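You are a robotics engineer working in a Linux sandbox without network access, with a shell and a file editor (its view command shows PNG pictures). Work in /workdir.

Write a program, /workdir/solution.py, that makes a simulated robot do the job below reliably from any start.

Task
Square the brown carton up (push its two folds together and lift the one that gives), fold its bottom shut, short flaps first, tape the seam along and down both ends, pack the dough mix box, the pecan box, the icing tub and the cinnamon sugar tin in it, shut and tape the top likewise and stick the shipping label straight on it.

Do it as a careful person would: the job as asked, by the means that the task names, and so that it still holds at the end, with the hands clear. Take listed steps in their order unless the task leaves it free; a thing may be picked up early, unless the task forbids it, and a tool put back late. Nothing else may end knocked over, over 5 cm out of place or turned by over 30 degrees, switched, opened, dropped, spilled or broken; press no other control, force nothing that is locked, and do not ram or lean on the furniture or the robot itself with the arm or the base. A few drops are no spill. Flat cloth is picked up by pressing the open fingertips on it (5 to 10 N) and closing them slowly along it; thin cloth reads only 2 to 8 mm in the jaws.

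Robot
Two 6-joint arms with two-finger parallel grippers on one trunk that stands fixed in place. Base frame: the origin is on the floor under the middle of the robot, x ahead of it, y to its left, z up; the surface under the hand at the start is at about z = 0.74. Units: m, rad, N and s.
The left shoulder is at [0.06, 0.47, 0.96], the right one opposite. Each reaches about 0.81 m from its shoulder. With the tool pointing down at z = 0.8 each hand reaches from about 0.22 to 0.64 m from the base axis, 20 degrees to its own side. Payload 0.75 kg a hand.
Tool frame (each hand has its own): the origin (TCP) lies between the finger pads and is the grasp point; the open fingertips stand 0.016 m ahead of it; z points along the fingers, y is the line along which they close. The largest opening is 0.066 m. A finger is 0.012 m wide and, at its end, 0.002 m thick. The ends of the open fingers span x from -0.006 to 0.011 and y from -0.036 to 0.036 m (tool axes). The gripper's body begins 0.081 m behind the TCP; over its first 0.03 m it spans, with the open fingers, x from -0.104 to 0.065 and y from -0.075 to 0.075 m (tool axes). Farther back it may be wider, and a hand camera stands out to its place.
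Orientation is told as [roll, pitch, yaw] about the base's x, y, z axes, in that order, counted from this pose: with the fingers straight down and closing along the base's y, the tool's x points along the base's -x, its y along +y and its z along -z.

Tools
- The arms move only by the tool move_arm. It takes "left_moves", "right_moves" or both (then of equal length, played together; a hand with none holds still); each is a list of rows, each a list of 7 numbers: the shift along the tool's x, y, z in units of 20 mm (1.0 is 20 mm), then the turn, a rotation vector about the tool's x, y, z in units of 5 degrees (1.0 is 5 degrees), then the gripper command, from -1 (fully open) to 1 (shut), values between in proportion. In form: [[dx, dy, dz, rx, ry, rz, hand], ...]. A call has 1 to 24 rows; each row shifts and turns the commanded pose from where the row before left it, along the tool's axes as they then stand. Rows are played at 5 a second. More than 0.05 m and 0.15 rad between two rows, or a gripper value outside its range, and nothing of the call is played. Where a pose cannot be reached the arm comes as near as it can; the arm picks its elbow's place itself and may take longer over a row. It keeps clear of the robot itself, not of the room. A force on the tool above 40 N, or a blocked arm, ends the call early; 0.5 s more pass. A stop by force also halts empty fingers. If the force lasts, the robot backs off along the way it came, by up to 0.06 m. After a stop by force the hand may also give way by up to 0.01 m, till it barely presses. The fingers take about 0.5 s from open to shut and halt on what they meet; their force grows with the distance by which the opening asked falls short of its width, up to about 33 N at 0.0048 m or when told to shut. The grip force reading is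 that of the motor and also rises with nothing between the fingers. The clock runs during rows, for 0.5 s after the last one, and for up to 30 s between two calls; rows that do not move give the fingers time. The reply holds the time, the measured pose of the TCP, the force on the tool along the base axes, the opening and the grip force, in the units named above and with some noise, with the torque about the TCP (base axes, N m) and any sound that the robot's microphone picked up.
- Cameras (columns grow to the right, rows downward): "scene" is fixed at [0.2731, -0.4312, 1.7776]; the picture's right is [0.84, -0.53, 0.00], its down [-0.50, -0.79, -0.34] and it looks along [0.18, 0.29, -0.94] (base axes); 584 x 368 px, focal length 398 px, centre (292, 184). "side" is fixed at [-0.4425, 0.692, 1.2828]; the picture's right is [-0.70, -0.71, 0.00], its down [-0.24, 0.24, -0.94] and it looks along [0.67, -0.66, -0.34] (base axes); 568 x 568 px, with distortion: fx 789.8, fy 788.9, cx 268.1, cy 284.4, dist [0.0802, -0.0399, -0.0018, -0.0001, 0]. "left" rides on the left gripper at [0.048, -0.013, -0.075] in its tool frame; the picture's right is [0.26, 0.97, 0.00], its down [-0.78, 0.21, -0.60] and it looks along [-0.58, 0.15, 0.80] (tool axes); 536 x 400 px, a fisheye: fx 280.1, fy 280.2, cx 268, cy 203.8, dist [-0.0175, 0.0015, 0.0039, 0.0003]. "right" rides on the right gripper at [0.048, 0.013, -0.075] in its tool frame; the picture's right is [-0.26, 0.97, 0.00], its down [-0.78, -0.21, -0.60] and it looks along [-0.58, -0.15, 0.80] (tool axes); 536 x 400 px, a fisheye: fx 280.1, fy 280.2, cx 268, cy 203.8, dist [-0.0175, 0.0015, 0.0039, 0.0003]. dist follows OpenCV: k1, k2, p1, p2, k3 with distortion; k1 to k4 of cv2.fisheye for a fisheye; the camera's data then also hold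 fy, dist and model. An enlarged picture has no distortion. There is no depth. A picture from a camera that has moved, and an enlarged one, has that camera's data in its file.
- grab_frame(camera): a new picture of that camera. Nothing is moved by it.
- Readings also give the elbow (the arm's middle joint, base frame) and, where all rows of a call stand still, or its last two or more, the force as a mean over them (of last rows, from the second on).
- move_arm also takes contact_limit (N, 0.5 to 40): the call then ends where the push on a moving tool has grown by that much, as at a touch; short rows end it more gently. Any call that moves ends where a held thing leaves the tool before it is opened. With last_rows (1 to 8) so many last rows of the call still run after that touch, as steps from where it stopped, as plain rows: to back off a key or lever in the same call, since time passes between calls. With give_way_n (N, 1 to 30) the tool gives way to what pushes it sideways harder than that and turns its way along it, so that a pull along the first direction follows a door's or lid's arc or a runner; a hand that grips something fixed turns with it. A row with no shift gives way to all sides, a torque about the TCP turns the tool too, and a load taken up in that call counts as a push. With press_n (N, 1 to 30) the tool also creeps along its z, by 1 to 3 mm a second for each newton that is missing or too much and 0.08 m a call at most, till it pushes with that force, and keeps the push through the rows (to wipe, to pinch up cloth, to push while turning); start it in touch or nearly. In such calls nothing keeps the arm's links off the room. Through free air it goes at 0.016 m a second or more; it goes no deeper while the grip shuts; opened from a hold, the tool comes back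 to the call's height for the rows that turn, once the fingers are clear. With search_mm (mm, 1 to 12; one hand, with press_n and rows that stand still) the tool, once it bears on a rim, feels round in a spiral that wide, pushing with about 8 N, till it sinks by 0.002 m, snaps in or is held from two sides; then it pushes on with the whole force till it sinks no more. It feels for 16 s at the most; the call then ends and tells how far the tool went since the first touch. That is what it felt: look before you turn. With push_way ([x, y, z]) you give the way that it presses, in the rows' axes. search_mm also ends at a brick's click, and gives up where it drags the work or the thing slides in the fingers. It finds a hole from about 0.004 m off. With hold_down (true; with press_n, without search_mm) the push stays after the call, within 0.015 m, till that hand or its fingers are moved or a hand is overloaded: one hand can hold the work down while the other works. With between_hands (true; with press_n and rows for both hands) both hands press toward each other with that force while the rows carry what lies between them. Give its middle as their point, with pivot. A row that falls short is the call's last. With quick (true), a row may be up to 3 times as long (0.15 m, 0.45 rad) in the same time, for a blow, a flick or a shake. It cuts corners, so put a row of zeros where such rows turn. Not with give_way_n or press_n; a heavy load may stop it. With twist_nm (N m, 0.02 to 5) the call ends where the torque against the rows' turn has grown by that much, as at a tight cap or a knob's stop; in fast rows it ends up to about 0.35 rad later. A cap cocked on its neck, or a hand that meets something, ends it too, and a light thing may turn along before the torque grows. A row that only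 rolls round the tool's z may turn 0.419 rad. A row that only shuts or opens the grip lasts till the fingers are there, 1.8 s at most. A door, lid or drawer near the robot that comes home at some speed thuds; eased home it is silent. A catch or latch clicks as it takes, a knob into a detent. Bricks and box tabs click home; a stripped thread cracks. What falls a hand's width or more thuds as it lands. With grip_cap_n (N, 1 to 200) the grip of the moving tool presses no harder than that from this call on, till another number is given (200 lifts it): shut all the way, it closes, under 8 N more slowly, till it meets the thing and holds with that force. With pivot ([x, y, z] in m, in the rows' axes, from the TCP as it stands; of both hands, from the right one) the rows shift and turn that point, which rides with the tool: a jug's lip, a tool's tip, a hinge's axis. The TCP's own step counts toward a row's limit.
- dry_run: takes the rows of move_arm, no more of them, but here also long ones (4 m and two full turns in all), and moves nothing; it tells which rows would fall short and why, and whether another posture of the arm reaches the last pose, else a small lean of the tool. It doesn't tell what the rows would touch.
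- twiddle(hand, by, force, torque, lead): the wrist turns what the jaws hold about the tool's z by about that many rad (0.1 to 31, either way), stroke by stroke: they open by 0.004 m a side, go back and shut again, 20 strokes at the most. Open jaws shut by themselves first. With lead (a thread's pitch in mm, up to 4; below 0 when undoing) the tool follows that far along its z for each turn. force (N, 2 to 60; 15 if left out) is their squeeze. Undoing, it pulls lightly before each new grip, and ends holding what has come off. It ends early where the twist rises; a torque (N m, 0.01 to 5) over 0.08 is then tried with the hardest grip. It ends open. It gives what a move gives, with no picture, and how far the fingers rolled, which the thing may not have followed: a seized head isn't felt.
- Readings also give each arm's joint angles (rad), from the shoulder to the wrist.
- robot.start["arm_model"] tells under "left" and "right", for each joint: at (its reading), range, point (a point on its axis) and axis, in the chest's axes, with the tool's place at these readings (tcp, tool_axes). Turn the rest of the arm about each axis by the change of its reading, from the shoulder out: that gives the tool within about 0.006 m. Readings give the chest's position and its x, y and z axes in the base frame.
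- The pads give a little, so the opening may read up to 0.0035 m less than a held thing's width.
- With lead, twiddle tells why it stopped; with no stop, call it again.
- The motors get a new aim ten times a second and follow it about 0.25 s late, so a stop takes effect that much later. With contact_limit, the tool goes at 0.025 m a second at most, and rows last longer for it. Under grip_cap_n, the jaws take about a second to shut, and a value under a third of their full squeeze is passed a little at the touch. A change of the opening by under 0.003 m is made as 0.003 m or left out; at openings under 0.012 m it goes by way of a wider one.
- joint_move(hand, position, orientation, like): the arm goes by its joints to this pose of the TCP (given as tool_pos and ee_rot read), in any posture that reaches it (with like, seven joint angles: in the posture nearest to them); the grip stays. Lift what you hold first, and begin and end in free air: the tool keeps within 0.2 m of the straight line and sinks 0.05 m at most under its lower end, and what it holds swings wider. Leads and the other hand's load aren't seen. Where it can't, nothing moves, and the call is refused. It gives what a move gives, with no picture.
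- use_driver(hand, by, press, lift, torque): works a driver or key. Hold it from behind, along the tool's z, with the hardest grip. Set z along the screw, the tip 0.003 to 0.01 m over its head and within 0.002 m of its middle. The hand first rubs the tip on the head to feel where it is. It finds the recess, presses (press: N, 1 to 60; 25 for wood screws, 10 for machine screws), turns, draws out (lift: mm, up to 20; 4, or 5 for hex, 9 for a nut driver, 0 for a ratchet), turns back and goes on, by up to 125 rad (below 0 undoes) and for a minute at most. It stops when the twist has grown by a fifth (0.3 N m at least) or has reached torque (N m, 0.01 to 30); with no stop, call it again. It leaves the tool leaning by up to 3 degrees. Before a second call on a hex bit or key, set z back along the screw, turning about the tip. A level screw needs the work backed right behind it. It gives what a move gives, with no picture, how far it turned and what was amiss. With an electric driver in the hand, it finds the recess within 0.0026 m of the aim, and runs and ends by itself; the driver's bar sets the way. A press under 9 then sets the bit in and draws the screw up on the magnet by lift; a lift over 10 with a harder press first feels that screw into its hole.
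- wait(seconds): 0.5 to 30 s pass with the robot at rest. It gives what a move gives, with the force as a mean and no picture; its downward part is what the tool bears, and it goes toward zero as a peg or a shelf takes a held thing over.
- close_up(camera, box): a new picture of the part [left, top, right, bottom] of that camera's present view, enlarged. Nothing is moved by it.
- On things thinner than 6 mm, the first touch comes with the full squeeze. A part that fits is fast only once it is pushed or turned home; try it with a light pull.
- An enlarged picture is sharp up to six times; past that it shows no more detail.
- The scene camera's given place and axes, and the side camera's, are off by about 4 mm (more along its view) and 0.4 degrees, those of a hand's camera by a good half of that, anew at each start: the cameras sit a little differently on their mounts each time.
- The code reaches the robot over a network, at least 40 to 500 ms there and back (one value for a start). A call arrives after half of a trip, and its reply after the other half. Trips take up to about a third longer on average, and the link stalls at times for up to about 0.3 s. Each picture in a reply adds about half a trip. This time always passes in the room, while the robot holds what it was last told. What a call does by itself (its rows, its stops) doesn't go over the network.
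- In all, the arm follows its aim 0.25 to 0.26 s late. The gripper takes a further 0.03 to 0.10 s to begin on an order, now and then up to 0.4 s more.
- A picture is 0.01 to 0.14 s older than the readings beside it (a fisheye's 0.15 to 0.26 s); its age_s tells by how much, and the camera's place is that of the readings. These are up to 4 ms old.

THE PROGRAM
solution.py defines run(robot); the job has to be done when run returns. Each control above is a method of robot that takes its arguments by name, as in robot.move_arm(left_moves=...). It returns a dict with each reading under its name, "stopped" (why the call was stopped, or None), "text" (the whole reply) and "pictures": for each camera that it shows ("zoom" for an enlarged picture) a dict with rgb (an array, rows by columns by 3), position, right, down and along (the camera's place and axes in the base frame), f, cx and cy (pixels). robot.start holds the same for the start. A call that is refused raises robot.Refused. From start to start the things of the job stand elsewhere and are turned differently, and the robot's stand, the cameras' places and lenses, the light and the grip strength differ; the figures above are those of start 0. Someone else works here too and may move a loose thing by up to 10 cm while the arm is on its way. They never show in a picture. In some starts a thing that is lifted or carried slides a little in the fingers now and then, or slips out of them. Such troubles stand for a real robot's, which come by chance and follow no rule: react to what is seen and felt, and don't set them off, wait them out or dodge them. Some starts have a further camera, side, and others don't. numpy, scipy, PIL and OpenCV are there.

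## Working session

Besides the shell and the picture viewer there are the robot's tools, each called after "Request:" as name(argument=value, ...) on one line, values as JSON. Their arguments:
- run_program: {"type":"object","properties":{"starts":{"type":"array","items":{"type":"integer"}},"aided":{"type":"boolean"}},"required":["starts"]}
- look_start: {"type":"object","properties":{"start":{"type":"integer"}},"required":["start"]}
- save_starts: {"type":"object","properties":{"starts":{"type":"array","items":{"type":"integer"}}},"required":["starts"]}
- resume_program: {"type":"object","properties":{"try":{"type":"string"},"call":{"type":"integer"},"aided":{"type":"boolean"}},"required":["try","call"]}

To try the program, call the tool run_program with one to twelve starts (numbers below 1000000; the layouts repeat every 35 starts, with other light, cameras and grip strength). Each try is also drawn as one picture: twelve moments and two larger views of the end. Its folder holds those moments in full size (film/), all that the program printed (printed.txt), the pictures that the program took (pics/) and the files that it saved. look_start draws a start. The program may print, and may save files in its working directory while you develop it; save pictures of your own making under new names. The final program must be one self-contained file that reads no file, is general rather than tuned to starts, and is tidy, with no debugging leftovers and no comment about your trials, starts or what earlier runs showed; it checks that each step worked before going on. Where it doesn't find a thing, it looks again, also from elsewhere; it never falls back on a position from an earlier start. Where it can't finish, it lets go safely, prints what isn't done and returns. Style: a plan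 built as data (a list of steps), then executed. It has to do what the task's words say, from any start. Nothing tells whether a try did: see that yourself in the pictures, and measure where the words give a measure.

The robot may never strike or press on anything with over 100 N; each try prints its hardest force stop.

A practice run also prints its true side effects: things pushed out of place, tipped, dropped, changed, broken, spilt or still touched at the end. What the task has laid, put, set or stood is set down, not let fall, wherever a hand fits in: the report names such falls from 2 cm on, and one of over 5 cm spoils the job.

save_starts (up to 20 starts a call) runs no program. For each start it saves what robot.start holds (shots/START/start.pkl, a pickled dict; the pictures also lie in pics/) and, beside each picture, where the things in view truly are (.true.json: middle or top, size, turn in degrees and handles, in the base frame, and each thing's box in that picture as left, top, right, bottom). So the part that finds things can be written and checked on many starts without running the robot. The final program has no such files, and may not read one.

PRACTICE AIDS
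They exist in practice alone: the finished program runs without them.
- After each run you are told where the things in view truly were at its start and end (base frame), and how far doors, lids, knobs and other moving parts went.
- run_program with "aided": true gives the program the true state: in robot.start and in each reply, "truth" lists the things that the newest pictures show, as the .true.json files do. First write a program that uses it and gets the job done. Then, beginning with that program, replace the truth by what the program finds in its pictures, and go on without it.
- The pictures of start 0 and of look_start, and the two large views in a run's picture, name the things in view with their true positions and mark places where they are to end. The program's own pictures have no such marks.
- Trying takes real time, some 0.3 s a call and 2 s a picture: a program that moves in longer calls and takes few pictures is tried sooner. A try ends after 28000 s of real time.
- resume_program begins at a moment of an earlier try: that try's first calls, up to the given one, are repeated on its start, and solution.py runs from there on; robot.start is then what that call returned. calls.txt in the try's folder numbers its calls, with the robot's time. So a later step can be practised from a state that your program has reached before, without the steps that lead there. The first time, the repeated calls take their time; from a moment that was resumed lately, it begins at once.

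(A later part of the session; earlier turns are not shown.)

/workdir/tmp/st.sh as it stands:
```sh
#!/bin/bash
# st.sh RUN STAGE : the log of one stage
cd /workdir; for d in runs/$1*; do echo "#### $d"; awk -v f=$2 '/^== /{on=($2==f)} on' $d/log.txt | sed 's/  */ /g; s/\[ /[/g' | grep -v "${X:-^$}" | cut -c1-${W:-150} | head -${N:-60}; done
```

Request:
run_program(starts=[128,115,140,145,135,125], aided=true)

```text
start 128: the program ran to its end; ended at 1079 s after 807 calls; force stops 0; side effects: kit mix is still touched; kit pecans is still touched; kit icing is still touched; kit sugar is still touched; picture: runs/128_start128/film.png
truly, at the start (base frame, m): brown carton middle [0.446, -0.153, 0.742], turned -114.0 degrees; dough mix box middle [0.321, 0.147, 0.779], turned 115.0 degrees; brown carton inside top [0.401, -0.133, 0.828], turned -114.0 degrees; pecan box middle [0.371, 0.269, 0.771], turned 115.0 degrees; icing tub middle [0.414, 0.157, 0.774], turned 112.0 degrees; cinnamon sugar tin middle [0.279, 0.254, 0.78], turned 112.0 degrees; shipping label middle [0.549, 0.126, 0.815], turned -106.0 degrees; packing board middle [0.348, 0.204, 0.742], turned 112.0 degrees; brown carton left bottom flap middle [0.374, -0.082, 0.749], turned to 0.0 degrees (shut 90.0, open 0.0); brown carton front bottom flap middle [0.356, -0.112, 0.742], turned to 0.0 degrees (shut 90.0, open 0.0); brown carton left wall middle [0.46, -0.121, 0.749], turned to 2.0 degrees (shut 90.0, open 0.0); brown carton back bottom flap middle [0.286, -0.267, 0.752], turned to 0.0 degrees (shut 90.0, open 0.0); label feeder middle [0.574, 0.119, 0.777], turned -106.0 degrees; brown carton back wall middle [0.376, -0.308, 0.752], turned to 178.0 degrees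 (shut 90.0, open 0.0); brown carton right bottom flap middle [0.275, -0.301, 0.745], turned to -0.0 degrees (shut 90.0, open 0.0); brown carton left top flap middle [0.547, -0.16, 0.749], turned to 0.0 degrees (shut 90.0, open 0.0)
truly, at the end (base frame, m): brown carton middle [0.36, -0.259, 0.881], turned -36.0 degrees; dough mix box middle [0.09, -0.058, 0.867], turned 90.0 degrees; brown carton inside top [0.411, -0.189, 0.931], turned -36.0 degrees; pecan box middle [-0.039, 0.061, 0.859], turned 0.0 degrees; icing tub middle [0.088, 0.062, 0.862], turned 52.0 degrees; cinnamon sugar tin middle [-0.041, -0.058, 0.868], turned 82.0 degrees; shipping label middle [0.549, 0.126, 0.815], turned -106.0 degrees; brown carton front bottom flap middle [0.385, -0.224, 0.937], turned to 90.2 degrees (shut 90.0, open 0.0); brown carton right bottom flap middle [0.471, -0.235, 0.933], turned to 90.0 degrees (shut 90.0, open 0.0); brown carton front top flap middle [0.36, -0.258, 0.783], turned to 0.4 degrees (shut 90.0, open 0.0); red tape gun middle [0.429, -0.585, 0.769], turned 7.0 degrees; brown carton right wall middle [0.507, -0.259, 0.881], turned to 92.1 degrees (shut 90.0, open 0.0); brown carton left bottom flap middle [0.346, -0.139, 0.933], turned to 90.0 degrees (shut 90.0, open 0.0); brown carton back bottom flap middle [0.432, -0.15, 0.937], turned to 90.3 degrees (shut 90.0, open 0.0); brown carton left wall middle [0.31, -0.115, 0.881], turned to 92.1 degrees (shut 90.0, open 0.0); brown carton right top flap middle [0.507, -0.259, 0.787], turned to 0.0 degrees (shut 90.0, open 0.0)
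truly, parts that move: brown carton left bottom flap turns from 90 (shut) to 0 (open) degrees: 0 at the start, 0 to 97.8 on the way, 90 at the end; brown carton front bottom flap turns from 90 (shut) to 0 (open) degrees: 0 at the start, -1.4 to 90.3 on the way, 90.2 at the end; brown carton left wall turns from 90 (shut) to 0 (open) degrees: 2 at the start, 2 to 135 on the way, 92.1 at the end; brown carton back bottom flap turns from 90 (shut) to 0 (open) degrees: 0 at the start, -26.9 to 90.3 on the way, 90.3 at the end; brown carton back wall turns from 90 (shut) to 0 (open) degrees: 178 at the start, 45 to 178 on the way, 87.9 at the end; brown carton right bottom flap turns from 90 (shut) to 0 (open) degrees: -0 at the start, -0 to 107.1 on the way, 90 at the end; brown carton left top flap turns from 90 (shut) to 0 (open) degrees: 0 at the start, 0 to 0 on the way, 0 at the end; brown carton front top flap turns from 90 (shut) to 0 (open) degrees: 0 at the start, -0.2 to 1.6 on the way, 0.4 at the end
505 the seam is not taped all along
529 a move was stopped: stopped in row 8 (right hand): the held thing left the tool; the commanded pose is now the measured one
670 the seam is not taped all along
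800 the seam is not taped all along

start 115: the program ran to its end; ended at 1412 s after 1077 calls; force stops 0; side effects: none; picture: runs/128_start115/film.png
truly, at the start (base frame, m): dough mix box middle [0.293, 0.089, 0.779], turned 82.0 degrees; brown carton inside top [0.414, -0.166, 0.828], turned -126.0 degrees; pecan box middle [0.402, 0.164, 0.771], turned 82.0 degrees; icing tub middle [0.376, 0.047, 0.774], turned 79.0 degrees; cinnamon sugar tin middle [0.315, 0.201, 0.78], turned 79.0 degrees; shipping label middle [0.545, 0.036, 0.815], turned -91.0 degrees; brown carton back bottom flap middle [0.274, -0.274, 0.752], turned to 0.0 degrees (shut 90.0, open 0.0); brown carton front bottom flap middle [0.375, -0.137, 0.742], turned to 0.0 degrees (shut 90.0, open 0.0); packing board middle [0.346, 0.122, 0.742], turned 79.0 degrees; brown carton back wall middle [0.354, -0.332, 0.752], turned to 178.0 degrees (shut 90.0, open 0.0); brown carton left bottom flap middle [0.398, -0.111, 0.749], turned to 0.0 degrees (shut 90.0, open 0.0); brown carton left wall middle [0.475, -0.167, 0.749], turned to 2.0 degrees (shut 90.0, open 0.0); brown carton right bottom flap middle [0.257, -0.305, 0.745], turned to -0.0 degrees (shut 90.0, open 0.0); brown carton right wall middle [0.334, -0.361, 0.745], turned to 2.0 degrees (shut 90.0, open 0.0); brown carton back top flap middle [0.434, -0.391, 0.752], turned to 0.0 degrees (shut 90.0, open 0.0); brown carton front top flap middle [0.534, -0.253, 0.742], turned to 0.0 degrees (shut 90.0, open 0.0)
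truly, at the end (base frame, m): brown carton middle [0.456, -0.115, 0.797], turned -43.0 degrees; dough mix box middle [0.403, -0.243, 0.781], turned 138.0 degrees; brown carton inside top [0.397, -0.179, 0.748], turned -43.0 degrees; pecan box middle [0.389, -0.113, 0.773], turned -40.0 degrees; icing tub middle [0.332, -0.161, 0.776], turned -25.0 degrees; shipping label middle [0.374, -0.208, 0.855], turned -132.0 degrees; brown carton back top flap middle [0.365, -0.208, 0.853], turned to 90.1 degrees (shut 90.0, open 0.0); brown carton back wall middle [0.335, -0.24, 0.797], turned to 88.9 degrees (shut 90.0, open 0.0); brown carton right top flap middle [0.454, -0.231, 0.849], turned to 89.9 degrees (shut 90.0, open 0.0); red tape gun middle [0.432, -0.661, 0.769], turned 29.0 degrees; brown carton right wall middle [0.485, -0.261, 0.797], turned to 91.1 degrees (shut 90.0, open 0.0); brown carton left top flap middle [0.338, -0.125, 0.849], turned to 89.9 degrees (shut 90.0, open 0.0); brown carton front top flap middle [0.427, -0.147, 0.853], turned to 90.2 degrees (shut 90.0, open 0.0); brown carton back bottom flap middle [0.365, -0.208, 0.742], turned to 90.0 degrees (shut 90.0, open 0.0); brown carton right bottom flap middle [0.454, -0.231, 0.745], turned to 89.7 degrees (shut 90.0, open 0.0); brown carton left wall middle [0.307, -0.095, 0.797], turned to 91.1 degrees (shut 90.0, open 0.0)
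truly, parts that move: brown carton back bottom flap turns from 90 (shut) to 0 (open) degrees: 0 at the start, -16.5 to 90.3 on the way, 90 at the end; brown carton front bottom flap turns from 90 (shut) to 0 (open) degrees: 0 at the start, -1.4 to 90.3 on the way, 90 at the end; brown carton back wall turns from 90 (shut) to 0 (open) degrees: 178 at the start, 45 to 178 on the way, 88.9 at the end; brown carton left bottom flap turns from 90 (shut) to 0 (open) degrees: 0 at the start, 0 to 103.8 on the way, 89.7 at the end; brown carton left wall turns from 90 (shut) to 0 (open) degrees: 2 at the start, 2 to 135 on the way, 91.1 at the end; brown carton right bottom flap turns from 90 (shut) to 0 (open) degrees: -0 at the start, -0 to 102.4 on the way, 89.7 at the end; brown carton right wall turns from 90 (shut) to 0 (open) degrees: 2 at the start, 2 to 135 on the way, 91.1 at the end; brown carton back top flap turns from 90 (shut) to 0 (open) degrees: 0 at the start, -51.9 to 90.3 on the way, 90.1 at the end
269 a move was stopped: stopped in row 7 (right hand): the arm was blocked (hand on something outside); the commanded pose is now the measured one

start 140: the program ran to its end; ended at 1391 s after 1104 calls; force stops 1, the hardest at 44 N; side effects: none; picture: runs/128_start140/film.png
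truly, at the start (base frame, m): brown carton middle [0.46, -0.235, 0.742], turned -90.0 degrees; dough mix box middle [0.326, 0.091, 0.779], turned 71.0 degrees; brown carton inside top [0.41, -0.235, 0.828], turned -90.0 degrees; pecan box middle [0.447, 0.145, 0.771], turned 71.0 degrees; icing tub middle [0.4, 0.034, 0.774], turned 68.0 degrees; cinnamon sugar tin middle [0.369, 0.198, 0.78], turned 68.0 degrees; shipping label middle [0.564, 0.01, 0.815], turned -90.0 degrees; packing board middle [0.385, 0.114, 0.742], turned 68.0 degrees; brown carton left bottom flap middle [0.365, -0.2, 0.749], turned to 0.0 degrees (shut 90.0, open 0.0); brown carton front bottom flap middle [0.361, -0.235, 0.742], turned to 0.0 degrees (shut 90.0, open 0.0); brown carton left wall middle [0.46, -0.2, 0.749], turned to 2.0 degrees (shut 90.0, open 0.0); brown carton back bottom flap middle [0.361, -0.405, 0.752], turned to 0.0 degrees (shut 90.0, open 0.0); label feeder middle [0.59, 0.01, 0.777], turned -90.0 degrees; brown carton back wall middle [0.46, -0.405, 0.752], turned to 178.0 degrees (shut 90.0, open 0.0); brown carton right bottom flap middle [0.365, -0.44, 0.745], turned to -0.0 degrees (shut 90.0, open 0.0); brown carton left top flap middle [0.555, -0.2, 0.749], turned to 0.0 degrees (shut 90.0, open 0.0)
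truly, at the end (base frame, m): brown carton middle [0.457, -0.116, 0.797], turned -33.0 degrees; dough mix box middle [0.423, -0.251, 0.781], turned 148.0 degrees; pecan box middle [0.391, -0.123, 0.773], turned -30.0 degrees; icing tub middle [0.343, -0.184, 0.776], turned -23.0 degrees; cinnamon sugar tin middle [0.474, -0.187, 0.782], turned 159.0 degrees; shipping label middle [0.389, -0.227, 0.855], turned -123.0 degrees; brown carton back top flap middle [0.383, -0.223, 0.853], turned to 90.1 degrees (shut 90.0, open 0.0); brown carton back wall middle [0.359, -0.26, 0.797], turned to 88.8 degrees (shut 90.0, open 0.0); brown carton right top flap middle [0.475, -0.23, 0.849], turned to 90.0 degrees (shut 90.0, open 0.0); brown carton left top flap middle [0.342, -0.146, 0.849], turned to 90.0 degrees (shut 90.0, open 0.0); brown carton front top flap middle [0.433, -0.152, 0.853], turned to 90.2 degrees (shut 90.0, open 0.0); brown carton back bottom flap middle [0.383, -0.223, 0.742], turned to 90.0 degrees (shut 90.0, open 0.0); brown carton right wall middle [0.51, -0.254, 0.797], turned to 91.2 degrees (shut 90.0, open 0.0); red tape gun middle [0.485, -0.667, 0.769], turned 10.0 degrees; brown carton left wall middle [0.306, -0.122, 0.797], turned to 91.2 degrees (shut 90.0, open 0.0); brown carton right bottom flap middle [0.475, -0.23, 0.745], turned to 89.7 degrees (shut 90.0, open 0.0)
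truly, parts that move: brown carton left bottom flap turns from 90 (shut) to 0 (open) degrees: 0 at the start, 0 to 99.8 on the way, 89.7 at the end; brown carton front bottom flap turns from 90 (shut) to 0 (open) degrees: 0 at the start, -1.4 to 90.3 on the way, 90 at the end; brown carton left wall turns from 90 (shut) to 0 (open) degrees: 2 at the start, 2 to 135 on the way, 91.2 at the end; brown carton back bottom flap turns from 90 (shut) to 0 (open) degrees: 0 at the start, -16 to 90.3 on the way, 90 at the end; brown carton back wall turns from 90 (shut) to 0 (open) degrees: 178 at the start, 45 to 178 on the way, 88.8 at the end; brown carton right bottom flap turns from 90 (shut) to 0 (open) degrees: -0 at the start, -0 to 103.1 on the way, 89.7 at the end; brown carton left top flap turns from 90 (shut) to 0 (open) degrees: 0 at the start, -0.7 to 100.3 on the way, 90 at the end; brown carton front top flap turns from 90 (shut) to 0 (open) degrees: 0 at the start, -47.1 to 90.3 on the way, 90.2 at the end
831 a move was stopped: stopped in row 4 (right hand): the force on the tool passed its limit at 44 N (the readings are from after the stop); the commanded pose is now the measured one

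start 145: the program ran to its end; ended at 512 s after 448 calls; force stops 0; side effects: kit mix is still touched; kit pecans is still touched; kit icing is still touched; kit sugar is still touched; picture: runs/128_start145/film.png
truly, at the start (base frame, m): brown carton middle [0.501, -0.125, 0.742], turned -102.0 degrees; dough mix box middle [0.433, 0.224, 0.779], turned -92.0 degrees; brown carton inside top [0.452, -0.115, 0.828], turned -102.0 degrees; pecan box middle [0.334, 0.137, 0.771], turned -92.0 degrees; icing tub middle [0.346, 0.256, 0.774], turned -95.0 degrees; cinnamon sugar tin middle [0.423, 0.109, 0.78], turned -95.0 degrees; shipping label middle [0.571, 0.173, 0.815], turned -115.0 degrees; packing board middle [0.384, 0.185, 0.742], turned -95.0 degrees; brown carton front bottom flap middle [0.404, -0.105, 0.742], turned to 0.0 degrees (shut 90.0, open 0.0); brown carton back bottom flap middle [0.369, -0.271, 0.752], turned to 0.0 degrees (shut 90.0, open 0.0); brown carton left bottom flap middle [0.415, -0.071, 0.749], turned to 0.0 degrees (shut 90.0, open 0.0); brown carton right bottom flap middle [0.365, -0.306, 0.745], turned to -0.0 degrees (shut 90.0, open 0.0); brown carton back wall middle [0.465, -0.291, 0.752], turned to 178.0 degrees (shut 90.0, open 0.0); brown carton left wall middle [0.508, -0.091, 0.749], turned to 2.0 degrees (shut 90.0, open 0.0); label feeder middle [0.595, 0.162, 0.777], turned -115.0 degrees; brown carton left top flap middle [0.601, -0.111, 0.749], turned to 0.0 degrees (shut 90.0, open 0.0)
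truly, at the end (base frame, m): brown carton middle [0.465, -0.054, 0.742], turned -76.0 degrees; dough mix box middle [0.091, -0.059, 0.867], turned -150.0 degrees; brown carton inside top [0.417, -0.066, 0.828], turned -76.0 degrees; pecan box middle [-0.035, 0.061, 0.859], turned -180.0 degrees; icing tub middle [0.094, 0.062, 0.862], turned -95.0 degrees; cinnamon sugar tin middle [-0.037, -0.057, 0.868], turned -96.0 degrees; shipping label middle [0.571, 0.173, 0.815], turned -115.0 degrees; brown carton right bottom flap middle [0.423, -0.276, 0.751], turned to 0.5 degrees (shut 90.0, open 0.0); brown carton back bottom flap middle [0.411, -0.242, 0.764], turned to -0.3 degrees (shut 90.0, open 0.0); red tape gun middle [0.499, -0.566, 0.769], turned 1.0 degrees; packing board middle [0.384, 0.185, 0.742], turned -95.0 degrees; brown carton back wall middle [0.507, -0.218, 0.764], turned to 173.9 degrees (shut 90.0, open 0.0)
truly, parts that move: brown carton front bottom flap turns from 90 (shut) to 0 (open) degrees: 0 at the start, -0.1 to 2.2 on the way, 0.2 at the end; brown carton back bottom flap turns from 90 (shut) to 0 (open) degrees: 0 at the start, -0.3 to 0 on the way, -0.3 at the end; brown carton left bottom flap turns from 90 (shut) to 0 (open) degrees: 0 at the start, -1.3 to 0.3 on the way, -0 at the end; brown carton right bottom flap turns from 90 (shut) to 0 (open) degrees: -0 at the start, -0 to 1 on the way, 0.5 at the end; brown carton back wall turns from 90 (shut) to 0 (open) degrees: 178 at the start, 155.8 to 178 on the way, 173.9 at the end; brown carton left wall turns from 90 (shut) to 0 (open) degrees: 2 at the start, 2 to 24.2 on the way, 6.1 at the end; brown carton left top flap turns from 90 (shut) to 0 (open) degrees: 0 at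 the start, -3.9 to 0 on the way, -0.2 at the end; brown carton front top flap turns from 90 (shut) to 0 (open) degrees: 0 at the start, 0 to 5 on the way, 0.5 at the end
117 a move was stopped: stopped in row 5 (left hand): the held thing left the tool; the commanded pose is now the measured one
283 a move was stopped: stopped in row 8 (right hand): the arm was blocked (hand on something outside); the commanded pose is now the measured one
330 a move was stopped: stopped in row 8 (right hand): the arm was blocked (hand on something outside); the commanded pose is now the measured one
387 a move was stopped: stopped in row 4 (right hand): the arm was blocked (hand on something outside); the commanded pose is now the measured one
437 a move was stopped: stopped in row 1 (right hand): the arm was blocked (hand on something outside); the commanded pose is now the measured one

start 135: the program ran to its end; ended at 521 s after 435 calls; force stops 0; side effects: kit mix is still touched; kit pecans is still touched; kit icing is still touched; kit sugar is still touched; picture: runs/128_start135/film.png
truly, at the start (base frame, m): brown carton middle [0.507, -0.198, 0.742], turned -72.0 degrees; dough mix box middle [0.53, 0.149, 0.779], turned -88.0 degrees; brown carton inside top [0.46, -0.214, 0.828], turned -72.0 degrees; pecan box middle [0.436, 0.056, 0.771], turned -88.0 degrees; icing tub middle [0.441, 0.176, 0.774], turned -91.0 degrees; cinnamon sugar tin middle [0.528, 0.034, 0.78], turned -91.0 degrees; shipping label middle [0.645, 0.08, 0.815], turned -95.0 degrees; brown carton left bottom flap middle [0.406, -0.194, 0.749], turned to 0.0 degrees (shut 90.0, open 0.0); brown carton front bottom flap middle [0.413, -0.229, 0.742], turned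 to 0.0 degrees (shut 90.0, open 0.0); packing board middle [0.483, 0.107, 0.742], turned -91.0 degrees; brown carton left wall middle [0.496, -0.165, 0.749], turned to 2.0 degrees (shut 90.0, open 0.0); brown carton back bottom flap middle [0.466, -0.39, 0.752], turned to 0.0 degrees (shut 90.0, open 0.0); brown carton left top flap middle [0.586, -0.135, 0.749], turned to 0.0 degrees (shut 90.0, open 0.0); brown carton right bottom flap middle [0.481, -0.422, 0.745], turned to -0.0 degrees (shut 90.0, open 0.0); brown carton back wall middle [0.56, -0.359, 0.752], turned to 178.0 degrees (shut 90.0, open 0.0); brown carton front top flap middle [0.601, -0.167, 0.742], turned to 0.0 degrees (shut 90.0, open 0.0)
truly, at the end (base frame, m): brown carton middle [0.462, -0.194, 0.742], turned -82.0 degrees; dough mix box middle [0.092, -0.06, 0.867], turned 179.0 degrees; brown carton inside top [0.413, -0.201, 0.828], turned -82.0 degrees; pecan box middle [-0.04, 0.064, 0.859], turned 178.0 degrees; icing tub middle [0.093, 0.061, 0.862], turned 178.0 degrees; cinnamon sugar tin middle [-0.039, -0.058, 0.868], turned 178.0 degrees; shipping label middle [0.645, 0.08, 0.815], turned -95.0 degrees; brown carton back bottom flap middle [0.389, -0.376, 0.751], turned to 0.2 degrees (shut 90.0, open 0.0); brown carton right bottom flap middle [0.398, -0.411, 0.745], turned to 0.0 degrees (shut 90.0, open 0.0); brown carton back wall middle [0.486, -0.362, 0.752], turned to 178.0 degrees (shut 90.0, open 0.0); brown carton front bottom flap middle [0.364, -0.208, 0.742], turned to 0.1 degrees (shut 90.0, open 0.0); brown carton left bottom flap middle [0.363, -0.173, 0.749], turned to 0.1 degrees (shut 90.0, open 0.0); brown carton back top flap middle [0.584, -0.348, 0.751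], turned to 0.3 degrees (shut 90.0, open 0.0)
truly, parts that move: brown carton left bottom flap turns from 90 (shut) to 0 (open) degrees: 0 at the start, 0 to 0.1 on the way, 0.1 at the end; brown carton front bottom flap turns from 90 (shut) to 0 (open) degrees: 0 at the start, 0 to 0.1 on the way, 0.1 at the end; brown carton left wall turns from 90 (shut) to 0 (open) degrees: 2 at the start, 2 to 2 on the way, 2 at the end; brown carton back bottom flap turns from 90 (shut) to 0 (open) degrees: 0 at the start, 0 to 0.2 on the way, 0.2 at the end; brown carton left top flap turns from 90 (shut) to 0 (open) degrees: 0 at the start, 0 to 0.1 on the way, 0.1 at the end; brown carton right bottom flap turns from 90 (shut) to 0 (open) degrees: -0 at the start, -0.1 to -0 on the way, 0 at the end; brown carton back wall turns from 90 (shut) to 0 (open) degrees: 178 at the start, 177.9 to 178 on the way, 178 at the end; brown carton front top flap turns from 90 (shut) to 0 (open) degrees: 0 at the start, 0 to 0.1 on the way, -0 at the end
231 a move was stopped: stopped in row 3 (right hand): the arm was blocked (hand on something outside); the commanded pose is now the measured one
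325 a move was stopped: stopped in row 9 (right hand): the arm was blocked (hand on something outside); the commanded pose is now the measured one
374 a move was stopped: stopped in row 9 (right hand): the arm was blocked (hand on something outside); the commanded pose is now the measured one
424 a move was stopped: stopped in row 9 (right hand): the arm was blocked (hand on something outside); the commanded pose is now the measured one

start 125: the program ran to its end; ended at 1595 s after 1066 calls; force stops 0; side effects: none; picture: runs/128_start125/film.png
truly, at the start (base frame, m): brown carton middle [0.431, -0.181, 0.742], turned -85.0 degrees; dough mix box middle [0.318, 0.087, 0.779], turned 79.0 degrees; brown carton inside top [0.382, -0.186, 0.828], turned -85.0 degrees; pecan box middle [0.431, 0.157, 0.771], turned 79.0 degrees; icing tub middle [0.4, 0.041, 0.774], turned 76.0 degrees; cinnamon sugar tin middle [0.346, 0.199, 0.78], turned 76.0 degrees; shipping label middle [0.555, 0.049, 0.815], turned -99.0 degrees; packing board middle [0.373, 0.117, 0.742], turned 76.0 degrees; brown carton left bottom flap middle [0.334, -0.155, 0.749], turned to 0.0 degrees (shut 90.0, open 0.0); brown carton front bottom flap middle [0.333, -0.19, 0.742], turned to 0.0 degrees (shut 90.0, open 0.0); label feeder middle [0.58, 0.045, 0.777], turned -99.0 degrees; brown carton back bottom flap middle [0.347, -0.359, 0.752], turned to 0.0 degrees (shut 90.0, open 0.0); brown carton left wall middle [0.428, -0.146, 0.749], turned to 2.0 degrees (shut 90.0, open 0.0); brown carton back wall middle [0.446, -0.351, 0.752], turned to 178.0 degrees (shut 90.0, open 0.0); brown carton left top flap middle [0.523, -0.138, 0.749], turned to 0.0 degrees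 (shut 90.0, open 0.0); brown carton front top flap middle [0.53, -0.173, 0.742], turned to 0.0 degrees (shut 90.0, open 0.0)
truly, at the end (base frame, m): brown carton middle [0.455, -0.133, 0.797], turned -38.0 degrees; dough mix box middle [0.413, -0.264, 0.781], turned 145.0 degrees; icing tub middle [0.336, -0.191, 0.776], turned -23.0 degrees; shipping label middle [0.379, -0.233, 0.855], turned -129.0 degrees; brown carton back top flap middle [0.371, -0.233, 0.853], turned to 90.1 degrees (shut 90.0, open 0.0); brown carton back wall middle [0.345, -0.268, 0.797], turned to 88.7 degrees (shut 90.0, open 0.0); red tape gun middle [0.426, -0.568, 0.769], turned -4.0 degrees; brown carton right top flap middle [0.463, -0.247, 0.849], turned to 89.9 degrees (shut 90.0, open 0.0); brown carton left top flap middle [0.337, -0.153, 0.849], turned to 89.9 degrees (shut 90.0, open 0.0); brown carton right wall middle [0.496, -0.275, 0.797], turned to 91.3 degrees (shut 90.0, open 0.0); brown carton front top flap middle [0.428, -0.167, 0.853], turned to 90.2 degrees (shut 90.0, open 0.0); brown carton back bottom flap middle [0.371, -0.233, 0.742], turned to 90.0 degrees (shut 90.0, open 0.0); brown carton right bottom flap middle [0.463, -0.247, 0.745], turned to 89.7 degrees (shut 90.0, open 0.0); brown carton left wall middle [0.303, -0.126, 0.797], turned to 91.3 degrees (shut 90.0, open 0.0); brown carton left bottom flap middle [0.337, -0.153, 0.745], turned to 89.7 degrees (shut 90.0, open 0.0)
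truly, parts that move: brown carton left bottom flap turns from 90 (shut) to 0 (open) degrees: 0 at the start, 0 to 99 on the way, 89.7 at the end; brown carton front bottom flap turns from 90 (shut) to 0 (open) degrees: 0 at the start, -1.5 to 90.3 on the way, 90 at the end; brown carton back bottom flap turns from 90 (shut) to 0 (open) degrees: 0 at the start, -27.2 to 90.3 on the way, 90 at the end; brown carton left wall turns from 90 (shut) to 0 (open) degrees: 2 at the start, 2 to 135 on the way, 91.3 at the end; brown carton back wall turns from 90 (shut) to 0 (open) degrees: 178 at the start, 45 to 178 on the way, 88.7 at the end; brown carton left top flap turns from 90 (shut) to 0 (open) degrees: 0 at the start, -1.4 to 97.4 on the way, 89.9 at the end; brown carton front top flap turns from 90 (shut) to 0 (open) degrees: 0 at the start, -46 to 90.3 on the way, 90.2 at the end; brown carton back top flap turns from 90 (shut) to 0 (open) degrees: 0 at the start, -52.7 to 90.3 on the way, 90.1 at the end
790 a move was stopped: stopped in row 22 (left hand): the arm was blocked; the commanded pose is now the measured one
```

```bash
cd /workdir; X='^held\|^k9\|^approach $' N=70 W=165 tmp/st.sh 128_start145 5;  X='^held\|^k9\|^approach $' N=40 W=165 tmp/st.sh 128_start135 5; X='^held\|^k9\|^approach $' N=24 W=165 tmp/st.sh 128_start115 5
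```

```text
#### runs/128_start145
== 5 square the carton #191
 Sleeve [0.498 -0.125 -11.6 1. ] [0.96 0.03 0.17] | BOX501,-125,742/y-102/t0
approach l (,(S-30,1,21),-0.1,20,20) m1.50 | r (,(S-30,1,21),0,20,-0) m1.98
 Sleeve [0.497 -0.127 -12.08 1. ] [0.92 0.02 0.07] | BOX501,-125,742/y-102/t0
 floor left -0.7
 floor left -0.9
 floor right -0.5
 floor right -0.4
slid #236 |l e[-7 -4 -1] F[8 -13 -5] w66.0 |r e[-1 8 0] F[-11 -2 4] w66.0 BOX474,-115,742/y-76/t0
 Sleeve [0.47 -0.113 14.52 1. ] [0.96 0.03 0.16] | BOX474,-114,742/y-76/t0
 Sleeve [0.472 -0.113 13.92 1. ] [0.96 0.03 0.16] | BOX474,-114,742/y-76/t0
approach l (-0.025,S0,0,0,(0,0),55,45) m1.29 | r (-0.025,S0,0,0,(0,0),20) m1.98
 Sleeve [0.472 -0.113 13.92 1. ] [0.95 0.02 0.06] | BOX474,-114,742/y-76/t0
 floor left -0.0
 floor left -0.0
 floor right 0.7
 floor right -0.4
 floor right -0.9
UNF #283 row 8 (right hand): the arm was blocked (hand on something outside); the commanded pose is @ unfold:1366 move:1205
failed #284 |l e[0 0 0] F[0 1 1] w65.7 |r e[0 0 0] F[5 0 0] w66.0 BOX475,-118,742/y-76/t0
 Sleeve [0.472 -0.116 14.88 1. ] [0.97 0.03 0.17] | BOX476,-118,742/y-75/t0
approach l (-0.025,S0,0,0,(0,0),55,45) m1.46 | r (-0.025,S0,0,0,(0,0),20) m1.98
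 Sleeve [0.473 -0.118 14.88 1. ] [0.95 0.02 0.06] | BOX476,-118,742/y-75/t0
 floor left 0.5
 floor left 0.2
 floor right -0.3
 floor right -0.6
UNF #330 row 8 (right hand): the arm was blocked (hand on something outside); the commanded pose is @ unfold:1366 move:1205
failed #331 |l e[0 0 0] F[-2 4 2] w65.4 |r e[0 0 0] F[4 1 0] w66.0 BOX478,-118,742/y-75/t0
 Sleeve [0.475 -0.119 15.84 1. ] [0.96 0.03 0.17] | BOX478,-121,742/y-75/t0
approach l (-0.025,S0,0,0,(0,0),55,45) m1.38 | r (-0.025,S0,0,0,(0,0),20) m1.98
 Sleeve [0.474 -0.119 15.36 1. ] [0.95 0.01 0.07] | BOX478,-121,742/y-75/t0
 floor left 0.1
 floor left -0.1
 floor right -0.4
 floor right 0.1
pushed #380 |l e[-11 -10 1] F[-4 14 5] w66.0 |r e[-6 26 -1] F[13 -13 -7] w66.0 BOX466,-97,758/y-73/t6 lw4
k6 -0.0046 #382 |l e[-20 -15 -3] F[2 -4 -8] w66.0 |r e[-3 22 2] F[7 -9 -7] w66.0 BOX457,-100,758/y-72/t6 lw24
UNF #387 row 4 (right hand): the arm was blocked (hand on something outside); the commanded pose is @ unfold:1370 move:1205
failed #388 |l e[0 0 0] F[-6 7 3] w65.4 |r e[0 0 0] F[-6 -2 -2] w66.0 BOX465,-77,758/y-74/t5 lw3
 Sleeve [0.459 -0.055 14.08 1. ] [0.97 0.02 0.17] | BOX462,-56,742/y-76/t0 lw3
approach l (-0.025,S0,0,0,(0,0.076),24,0) m1.05 | r (-0.025,S0,0,0,(0,0.076),20) m1.98
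 Sleeve [0.459 -0.054 14.32 1. ] [0.91 0.01 0.05] | BOX462,-56,742/y-76/t0 lw3
 floor left -0.9
 floor left -0.7
 floor right -0.1
 floor right -0.7
pushed #436 |l e[-2 0 1] F[-5 22 15] w66.0 |r e[-1 4 0] F[16 -17 -7] w66.0 *thud BOX462,-53,742/y-76/t0
UNF #437 row 1 (right hand): the arm was blocked (hand on something outside); the commanded pose is @ unfold:1370 move:1205
failed #438 |r e[0 0 0] F[6 0 -1] w66.0 
GAVE UP square the carton
#### runs/128_start135
== 5 square the carton #186
 Sleeve [0.511 -0.188 19.76 1. ] [0.97 0.01 0.21] | BOX507,-198,742/y-72/t0
approach l (-0.025,S0,0,0,(0,0),55,30) m0.93 | r (-0.025,S0,0,0,(0,0),20) m1.97
 Sleeve [0.509 -0.19 19.76 3.4 ] [0.91 0.01 0.06] | BOX507,-198,742/y-72/t0
 floor left 3.8
 floor left 3.5
 floor right 6.0
 floor right 6.2
pushed #230 |l e[-1 0 1] F[-4 13 6] w65.9 |r e[4 0 1] F[21 -18 -5] w66.1 BOX507,-199,743/y-71/t0
UNF #231 row 3 (right hand): the arm was blocked (hand on something outside); the commanded pose is @ unfold:1370 move:1205
failed #233 |r e[0 0 0] F[4 0 2] w65.9 BOX507,-200,744/y-71/t1
 Sleeve [0.511 -0.192 21.28 1. ] [0.98 0.01 0.21] | BOX509,-202,742/y-71/t0
approach l (,(S-52,5,-12),0,45,0) m1.12 | r (,(S-52,5,-12),-0.025,20,-20) m1.86
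 Sleeve [0.512 -0.196 21.04 1.5 ] [0.92 0. 0.05] | BOX509,-202,742/y-71/t0
 floor left 4.1
 floor left 4.0
 floor right 6.0
 floor right 6.4
slid #280 |l e[3 1 1] F[12 -10 -6] w65.9 |r e[1 2 -1] F[11 -5 -7] w65.9 BOX461,-193,742/y-84/t0
 Sleeve [0.458 -0.184 8.52 2.2 ] [0.97 0.01 0.19] | BOX459,-192,742/y-83/t0
 Sleeve [0.459 -0.184 8.32 2.5 ] [0.97 0.01 0.19] | BOX459,-192,742/y-83/t0
approach l (0,S0,0,0,(0,0.04),45,0) m1.35 | r (0,S0,0,0,(0,0.04),20) m1.98
 Sleeve [0.462 -0.184 8.04 2.2 ] [0.91 0.01 0.05] | BOX459,-192,742/y-83/t0
 floor left 4.2
 floor left 4.0
 floor right 5.2
 floor right 5.3
UNF #325 row 9 (right hand): the arm was blocked (hand on something outside); the commanded pose is @ unfold:1366 move:1205
failed #326 |l e[0 0 0] F[-1 2 2] w65.9 |r e[0 0 0] F[-4 0 1] w65.9 BOX459,-191,742/y-83/t0
 Sleeve [0.459 -0.184 8.52 2.2 ] [0.97 0.01 0.21] | BOX460,-193,742/y-83/t0
approach l (0,S0,0,0,(0,0.04),45,0) m1.33 | r (0,S0,0,0,(0,0.04),20) m1.98
 Sleeve [0.462 -0.186 8.52 2.5 ] [0.92 0.01 0.05] | BOX460,-193,742/y-83/t0
 floor left 4.1
 floor left 4.2
 floor right 5.6
 floor right 5.3
UNF #374 row 9 (right hand): the arm was blocked (hand on something outside); the commanded pose is @ unfold:1366 move:1205
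failed #375 |l e[0 0 0] F[-1 2 2] w65.9 |r e[0 0 0] F[-3 0 1] w65.9 BOX460,-192,742/y-83/t0
 Sleeve [0.462 -0.184 9. 1. ] [0.98 0.01 0.2 ] | BOX461,-193,742/y-82/t0
approach l (0,S0,0,0,(0,0.04),45,0) m1.31 | r (0,S0,0,0,(0,0.04),20) m1.98
#### runs/128_start115
== 5 square the carton #172
 Sleeve [0.451 -0.202 -37.34 1. ] [0.96 0.02 0.14] | BOX454,-195,742/y-126/t0
approach l (,(S-65,16,46),-0.1,30,40) m0.11 | r (,(S-65,16,46),0,30,-0) m1.86
 Sleeve [0.451 -0.203 -36.62 1. ] [0.96 0.02 0.08] | BOX454,-195,742/y-126/t0
 floor left 2.3
 floor left 2.3
 floor right 5.2
 floor right 2.6
 floor right 2.2
slid #220 |l e[-1 -1 0] F[-3 14 4] w65.8 |r e[0 5 0] F[-10 1 3] w66.0 BOX418,-169,742/y-77/t0
 Sleeve [0.415 -0.174 12.52 1. ] [0.97 0.02 0.13] | BOX418,-169,742/y-77/t0
 Sleeve [0.416 -0.173 11.7 1. ] [0.97 0.02 0.13] | BOX418,-169,742/y-77/t0
approach l (0,S0,0,0,(0,0.084),34,0) m1.85 | r (0,S0,0,0,(0,0.084),20) m1.97
 Sleeve [0.414 -0.176 12.66 1. ] [0.93 0.01 0.08] | BOX418,-169,742/y-77/t0
 floor left 2.3
 floor left 2.0
 floor right 3.5
 floor right 3.0
pushed #268 |l e[-6 -3 1] F[-8 23 4] w66.0 |r e[0 1 -1] F[12 -21 -4] w66.1 
UNF #269 row 7 (right hand): the arm was blocked (hand on something outside); the commanded pose is @ unfold:1370 move:1205
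failed #271 |r e[0 0 0] F[-2 1 3] w66.0 BOX417,-169,742/y-77/t0
 Sleeve [0.416 -0.178 11.7 1. ] [0.97 0.02 0.14] | BOX418,-172,742/y-77/t0
approach l (0,S0,0,0,(0,0.08),34,0) m1.81 | r (0,S0,0,0,(0,0.08),20) m1.97
 Sleeve [0.414 -0.178 12.98 1. ] [0.93 0.01 0.08] | BOX418,-172,742/y-77/t0
```

```bash
cd /workdir && for d in runs/{098,099,10[0-9],11[0-9],12[0-9]}*; do [ -f $d/log.txt ] && awk -v d=${d#runs/} '/^== /{on=($0~/square/)} on&&/^approach l \([-0-9]/{a=$0} on&&/^pushed/{p=$0; sub(/.*\|l e/,"",p)} on&&/^k[67] /{print d, a, "::", $2, $NF; a=""} on&&/^UNF/&&a!=""{print d,a,"::",substr($0,1,50); a=""}' $d/log.txt; done | sed 's/approach //; s/  */ /g; s/ m[0-9.-]*//g; s/S0,0,0,//g' | cut -c1-150 | awk '{k=$0; sub(/^[0-9]*_/,"",k); if(!(k in s))print; s[k]=1}' | tail -70
```

```text
099_start13 :: -0.0111 lw27
099_start13 :: -0.0346 lw100
113_start101 l (-0.025,(0,0,0.06),55,0) | r (-0.025,(0,0,0.06),5) :: UNF #215 aove was stopped: stopped in row 10 (ri
113_start101 l (-0.048,(0,0,0.06),45,0) | r (-0.048,(0,0,0.06),5) :: UNF #257 aove was stopped: stopped in row 9 (rig
113_start101 l (-0.048,(0,0,0.057),45,0) | r (-0.048,(0,0,0.057),5) :: -0.0037 lw8
113_start101 l (-0.048,(0,0,0.078),55,0) | r (-0.048,(0,0,0.078),12) :: UNF #342 aove was stopped: stopped in row 9 (rig
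113_start102 l (0,(0,0,0),34,0) | r (0,(0,0,0),12) :: -0.0094 lw27
113_start103 l (-0.048,(0,0,0.018),24,15) | r (-0.048,(0,0,0.018),20) :: -0.0107 lw27
113_start104 l (-0.048,(0,0,0),55,0) | r (-0.048,(0,0,0),20) :: -0.0101 lw28
113_start105 l (-0.048,(0,0,0.019),45,15) | r (-0.048,(0,0,0.019),20) :: -0.0104 lw27
113_start106 l (-0.048,(0,0,0.039),24,0) | r (-0.048,(0,0,0.039),20) :: -0.0092 lw26
115_start101 l (-0.025,(0,0,0.061),55,0) | r (-0.025,(0,0,0.061),5) :: UNF #213 row 9 (right hand): the arm was blocked (
119_start101 l (-0.025,S0,-0,0,(0,0.062),55,0) | r (-0.025,S0,-0,0,(0,0.062),5) :: UNF #216 row 9 (right hand): the arm was blocked (
119_start101 l (-0.025,S-0,-0,0,(0,0.059),55,0) | r (-0.025,S-0,-0,0,(0,0.059),5) :: UNF #259 row 10 (right hand): the arm was blocked 
119_start101 l (-0.025,S0,-0,0,(0,0.058),55,0) | r (-0.025,S0,-0,0,(0,0.058),5) :: UNF #297 row 9 (right hand): the arm was blocked (
119_start101 l (-0.025,S0,-0,0,(0,0.055),55,0) | r (-0.025,S0,-0,0,(0,0.055),5) :: UNF #334 row 9 (right hand): the arm was blocked (
120_start101 l (-0.025,S0,-0,0,(0,0.062),55,0) | r (-0.025,S0,-0,0,(0,0.062),5) :: UNF #211 row 9 (right hand): the arm was blocked (
121_start101 l (-0.025,S0,-0,0,(0,0.06),55,0) | r (-0.025,S0,-0,0,(0,0.06),5) :: UNF #223 row 1 (right hand): the arm was blocked (
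122_start101 l (-0.025,S0,-0,0,(0,0.06),55,0) | r (-0.025,S0,-0,0,(0,0.06),5) :: -0.0116 lw28
124_start43 l (-0.048,S-42,-10,8,(0,0),45,15) | r (-0.048,S-42,-10,8,(0,0),20) :: -0.0124 lw27
124_start47 l (-0.048,S-43,-24,8,(0,0.04),24,15) | r (-0.048,S-43,-24,8,(0,0.04),20) :: -0.0111 lw26
124_start58 l (-0.048,S-43,-2,8,(0,0),34,30) | r (-0.048,S-43,-2,8,(0,0),5) :: UNF #208 the table is not felt beside the carton @
124_start58 l (-0.048,S-43,-2,8,(0,0),34,30) | r (-0.048,S-43,-2,8,(0,0),5) :: -0.0071 w66.0
124_start58 l (0,(0,0),34,15) | r (0,(0,0),20) :: 0.0002 BOX389,-183,763/y-92/t10
124_start58 l (-0.025,(0,0),34,0) | r (-0.025,(0,0),20) :: -0.0092 lw26
124_start67 l (0,(0,0),34,0) | r (0,(0,0),20) :: -0.0090 lw26
127_start45 l (0,(0,0.075),34,0) | r (0,(0,0.075),20) :: -0.0107 lw27
127_start47 l (0,(0,0.04),34,0) | r (0,(0,0.04),20) :: -0.0104 lw27
127_start48 l (-0.025,(0,0),34,0) | r (-0.025,(0,0),5) :: -0.0109 lw28
127_start53 l (0,(0,0.039),45,0) | r (0,(0,0.039),20) :: 0.0002 BOX415,-214,762/y-82/t10
127_start53 l (0,(0,0.04),55,0) | r (0,(0,0.04),20) :: -0.0111 lw27
128_start115 l (0,(0,0.084),34,0) | r (0,(0,0.084),20) :: UNF #269 row 7 (right hand): the arm was blocked (
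128_start115 l (0,(0,0.08),34,0) | r (0,(0,0.08),20) :: -0.0106 lw27
128_start125 l (-0.025,(0,0.082),24,15) | r (-0.025,(0,0.082),5) :: -0.0108 lw27
128_start128 l (0,(0,0),55,0) | r (0,(0,0),20) :: -0.0104 lw27
128_start135 l (-0.025,(0,0),55,30) | r (-0.025,(0,0),20) :: UNF #231 row 3 (right hand): the arm was blocked (
128_start135 l (0,(0,0.04),45,0) | r (0,(0,0.04),20) :: UNF #325 row 9 (right hand): the arm was blocked (
128_start135 l (0,(0,0.04),45,0) | r (0,(0,0.04),20) :: UNF #374 row 9 (right hand): the arm was blocked (
128_start135 l (0,(0,0.04),45,0) | r (0,(0,0.04),20) :: UNF #424 row 9 (right hand): the arm was blocked (
128_start140 l (0,(0,0.069),34,0) | r (0,(0,0.069),20) :: -0.0097 lw27
128_start145 l (-0.025,(0,0),55,45) | r (-0.025,(0,0),20) :: UNF #283 row 8 (right hand): the arm was blocked (
128_start145 l (-0.025,(0,0),55,45) | r (-0.025,(0,0),20) :: UNF #330 row 8 (right hand): the arm was blocked (
128_start145 l (-0.025,(0,0),55,45) | r (-0.025,(0,0),20) :: -0.0046 lw24
128_start145 l (-0.025,(0,0.076),24,0) | r (-0.025,(0,0.076),20) :: UNF #437 row 1 (right hand): the arm was blocked (
```

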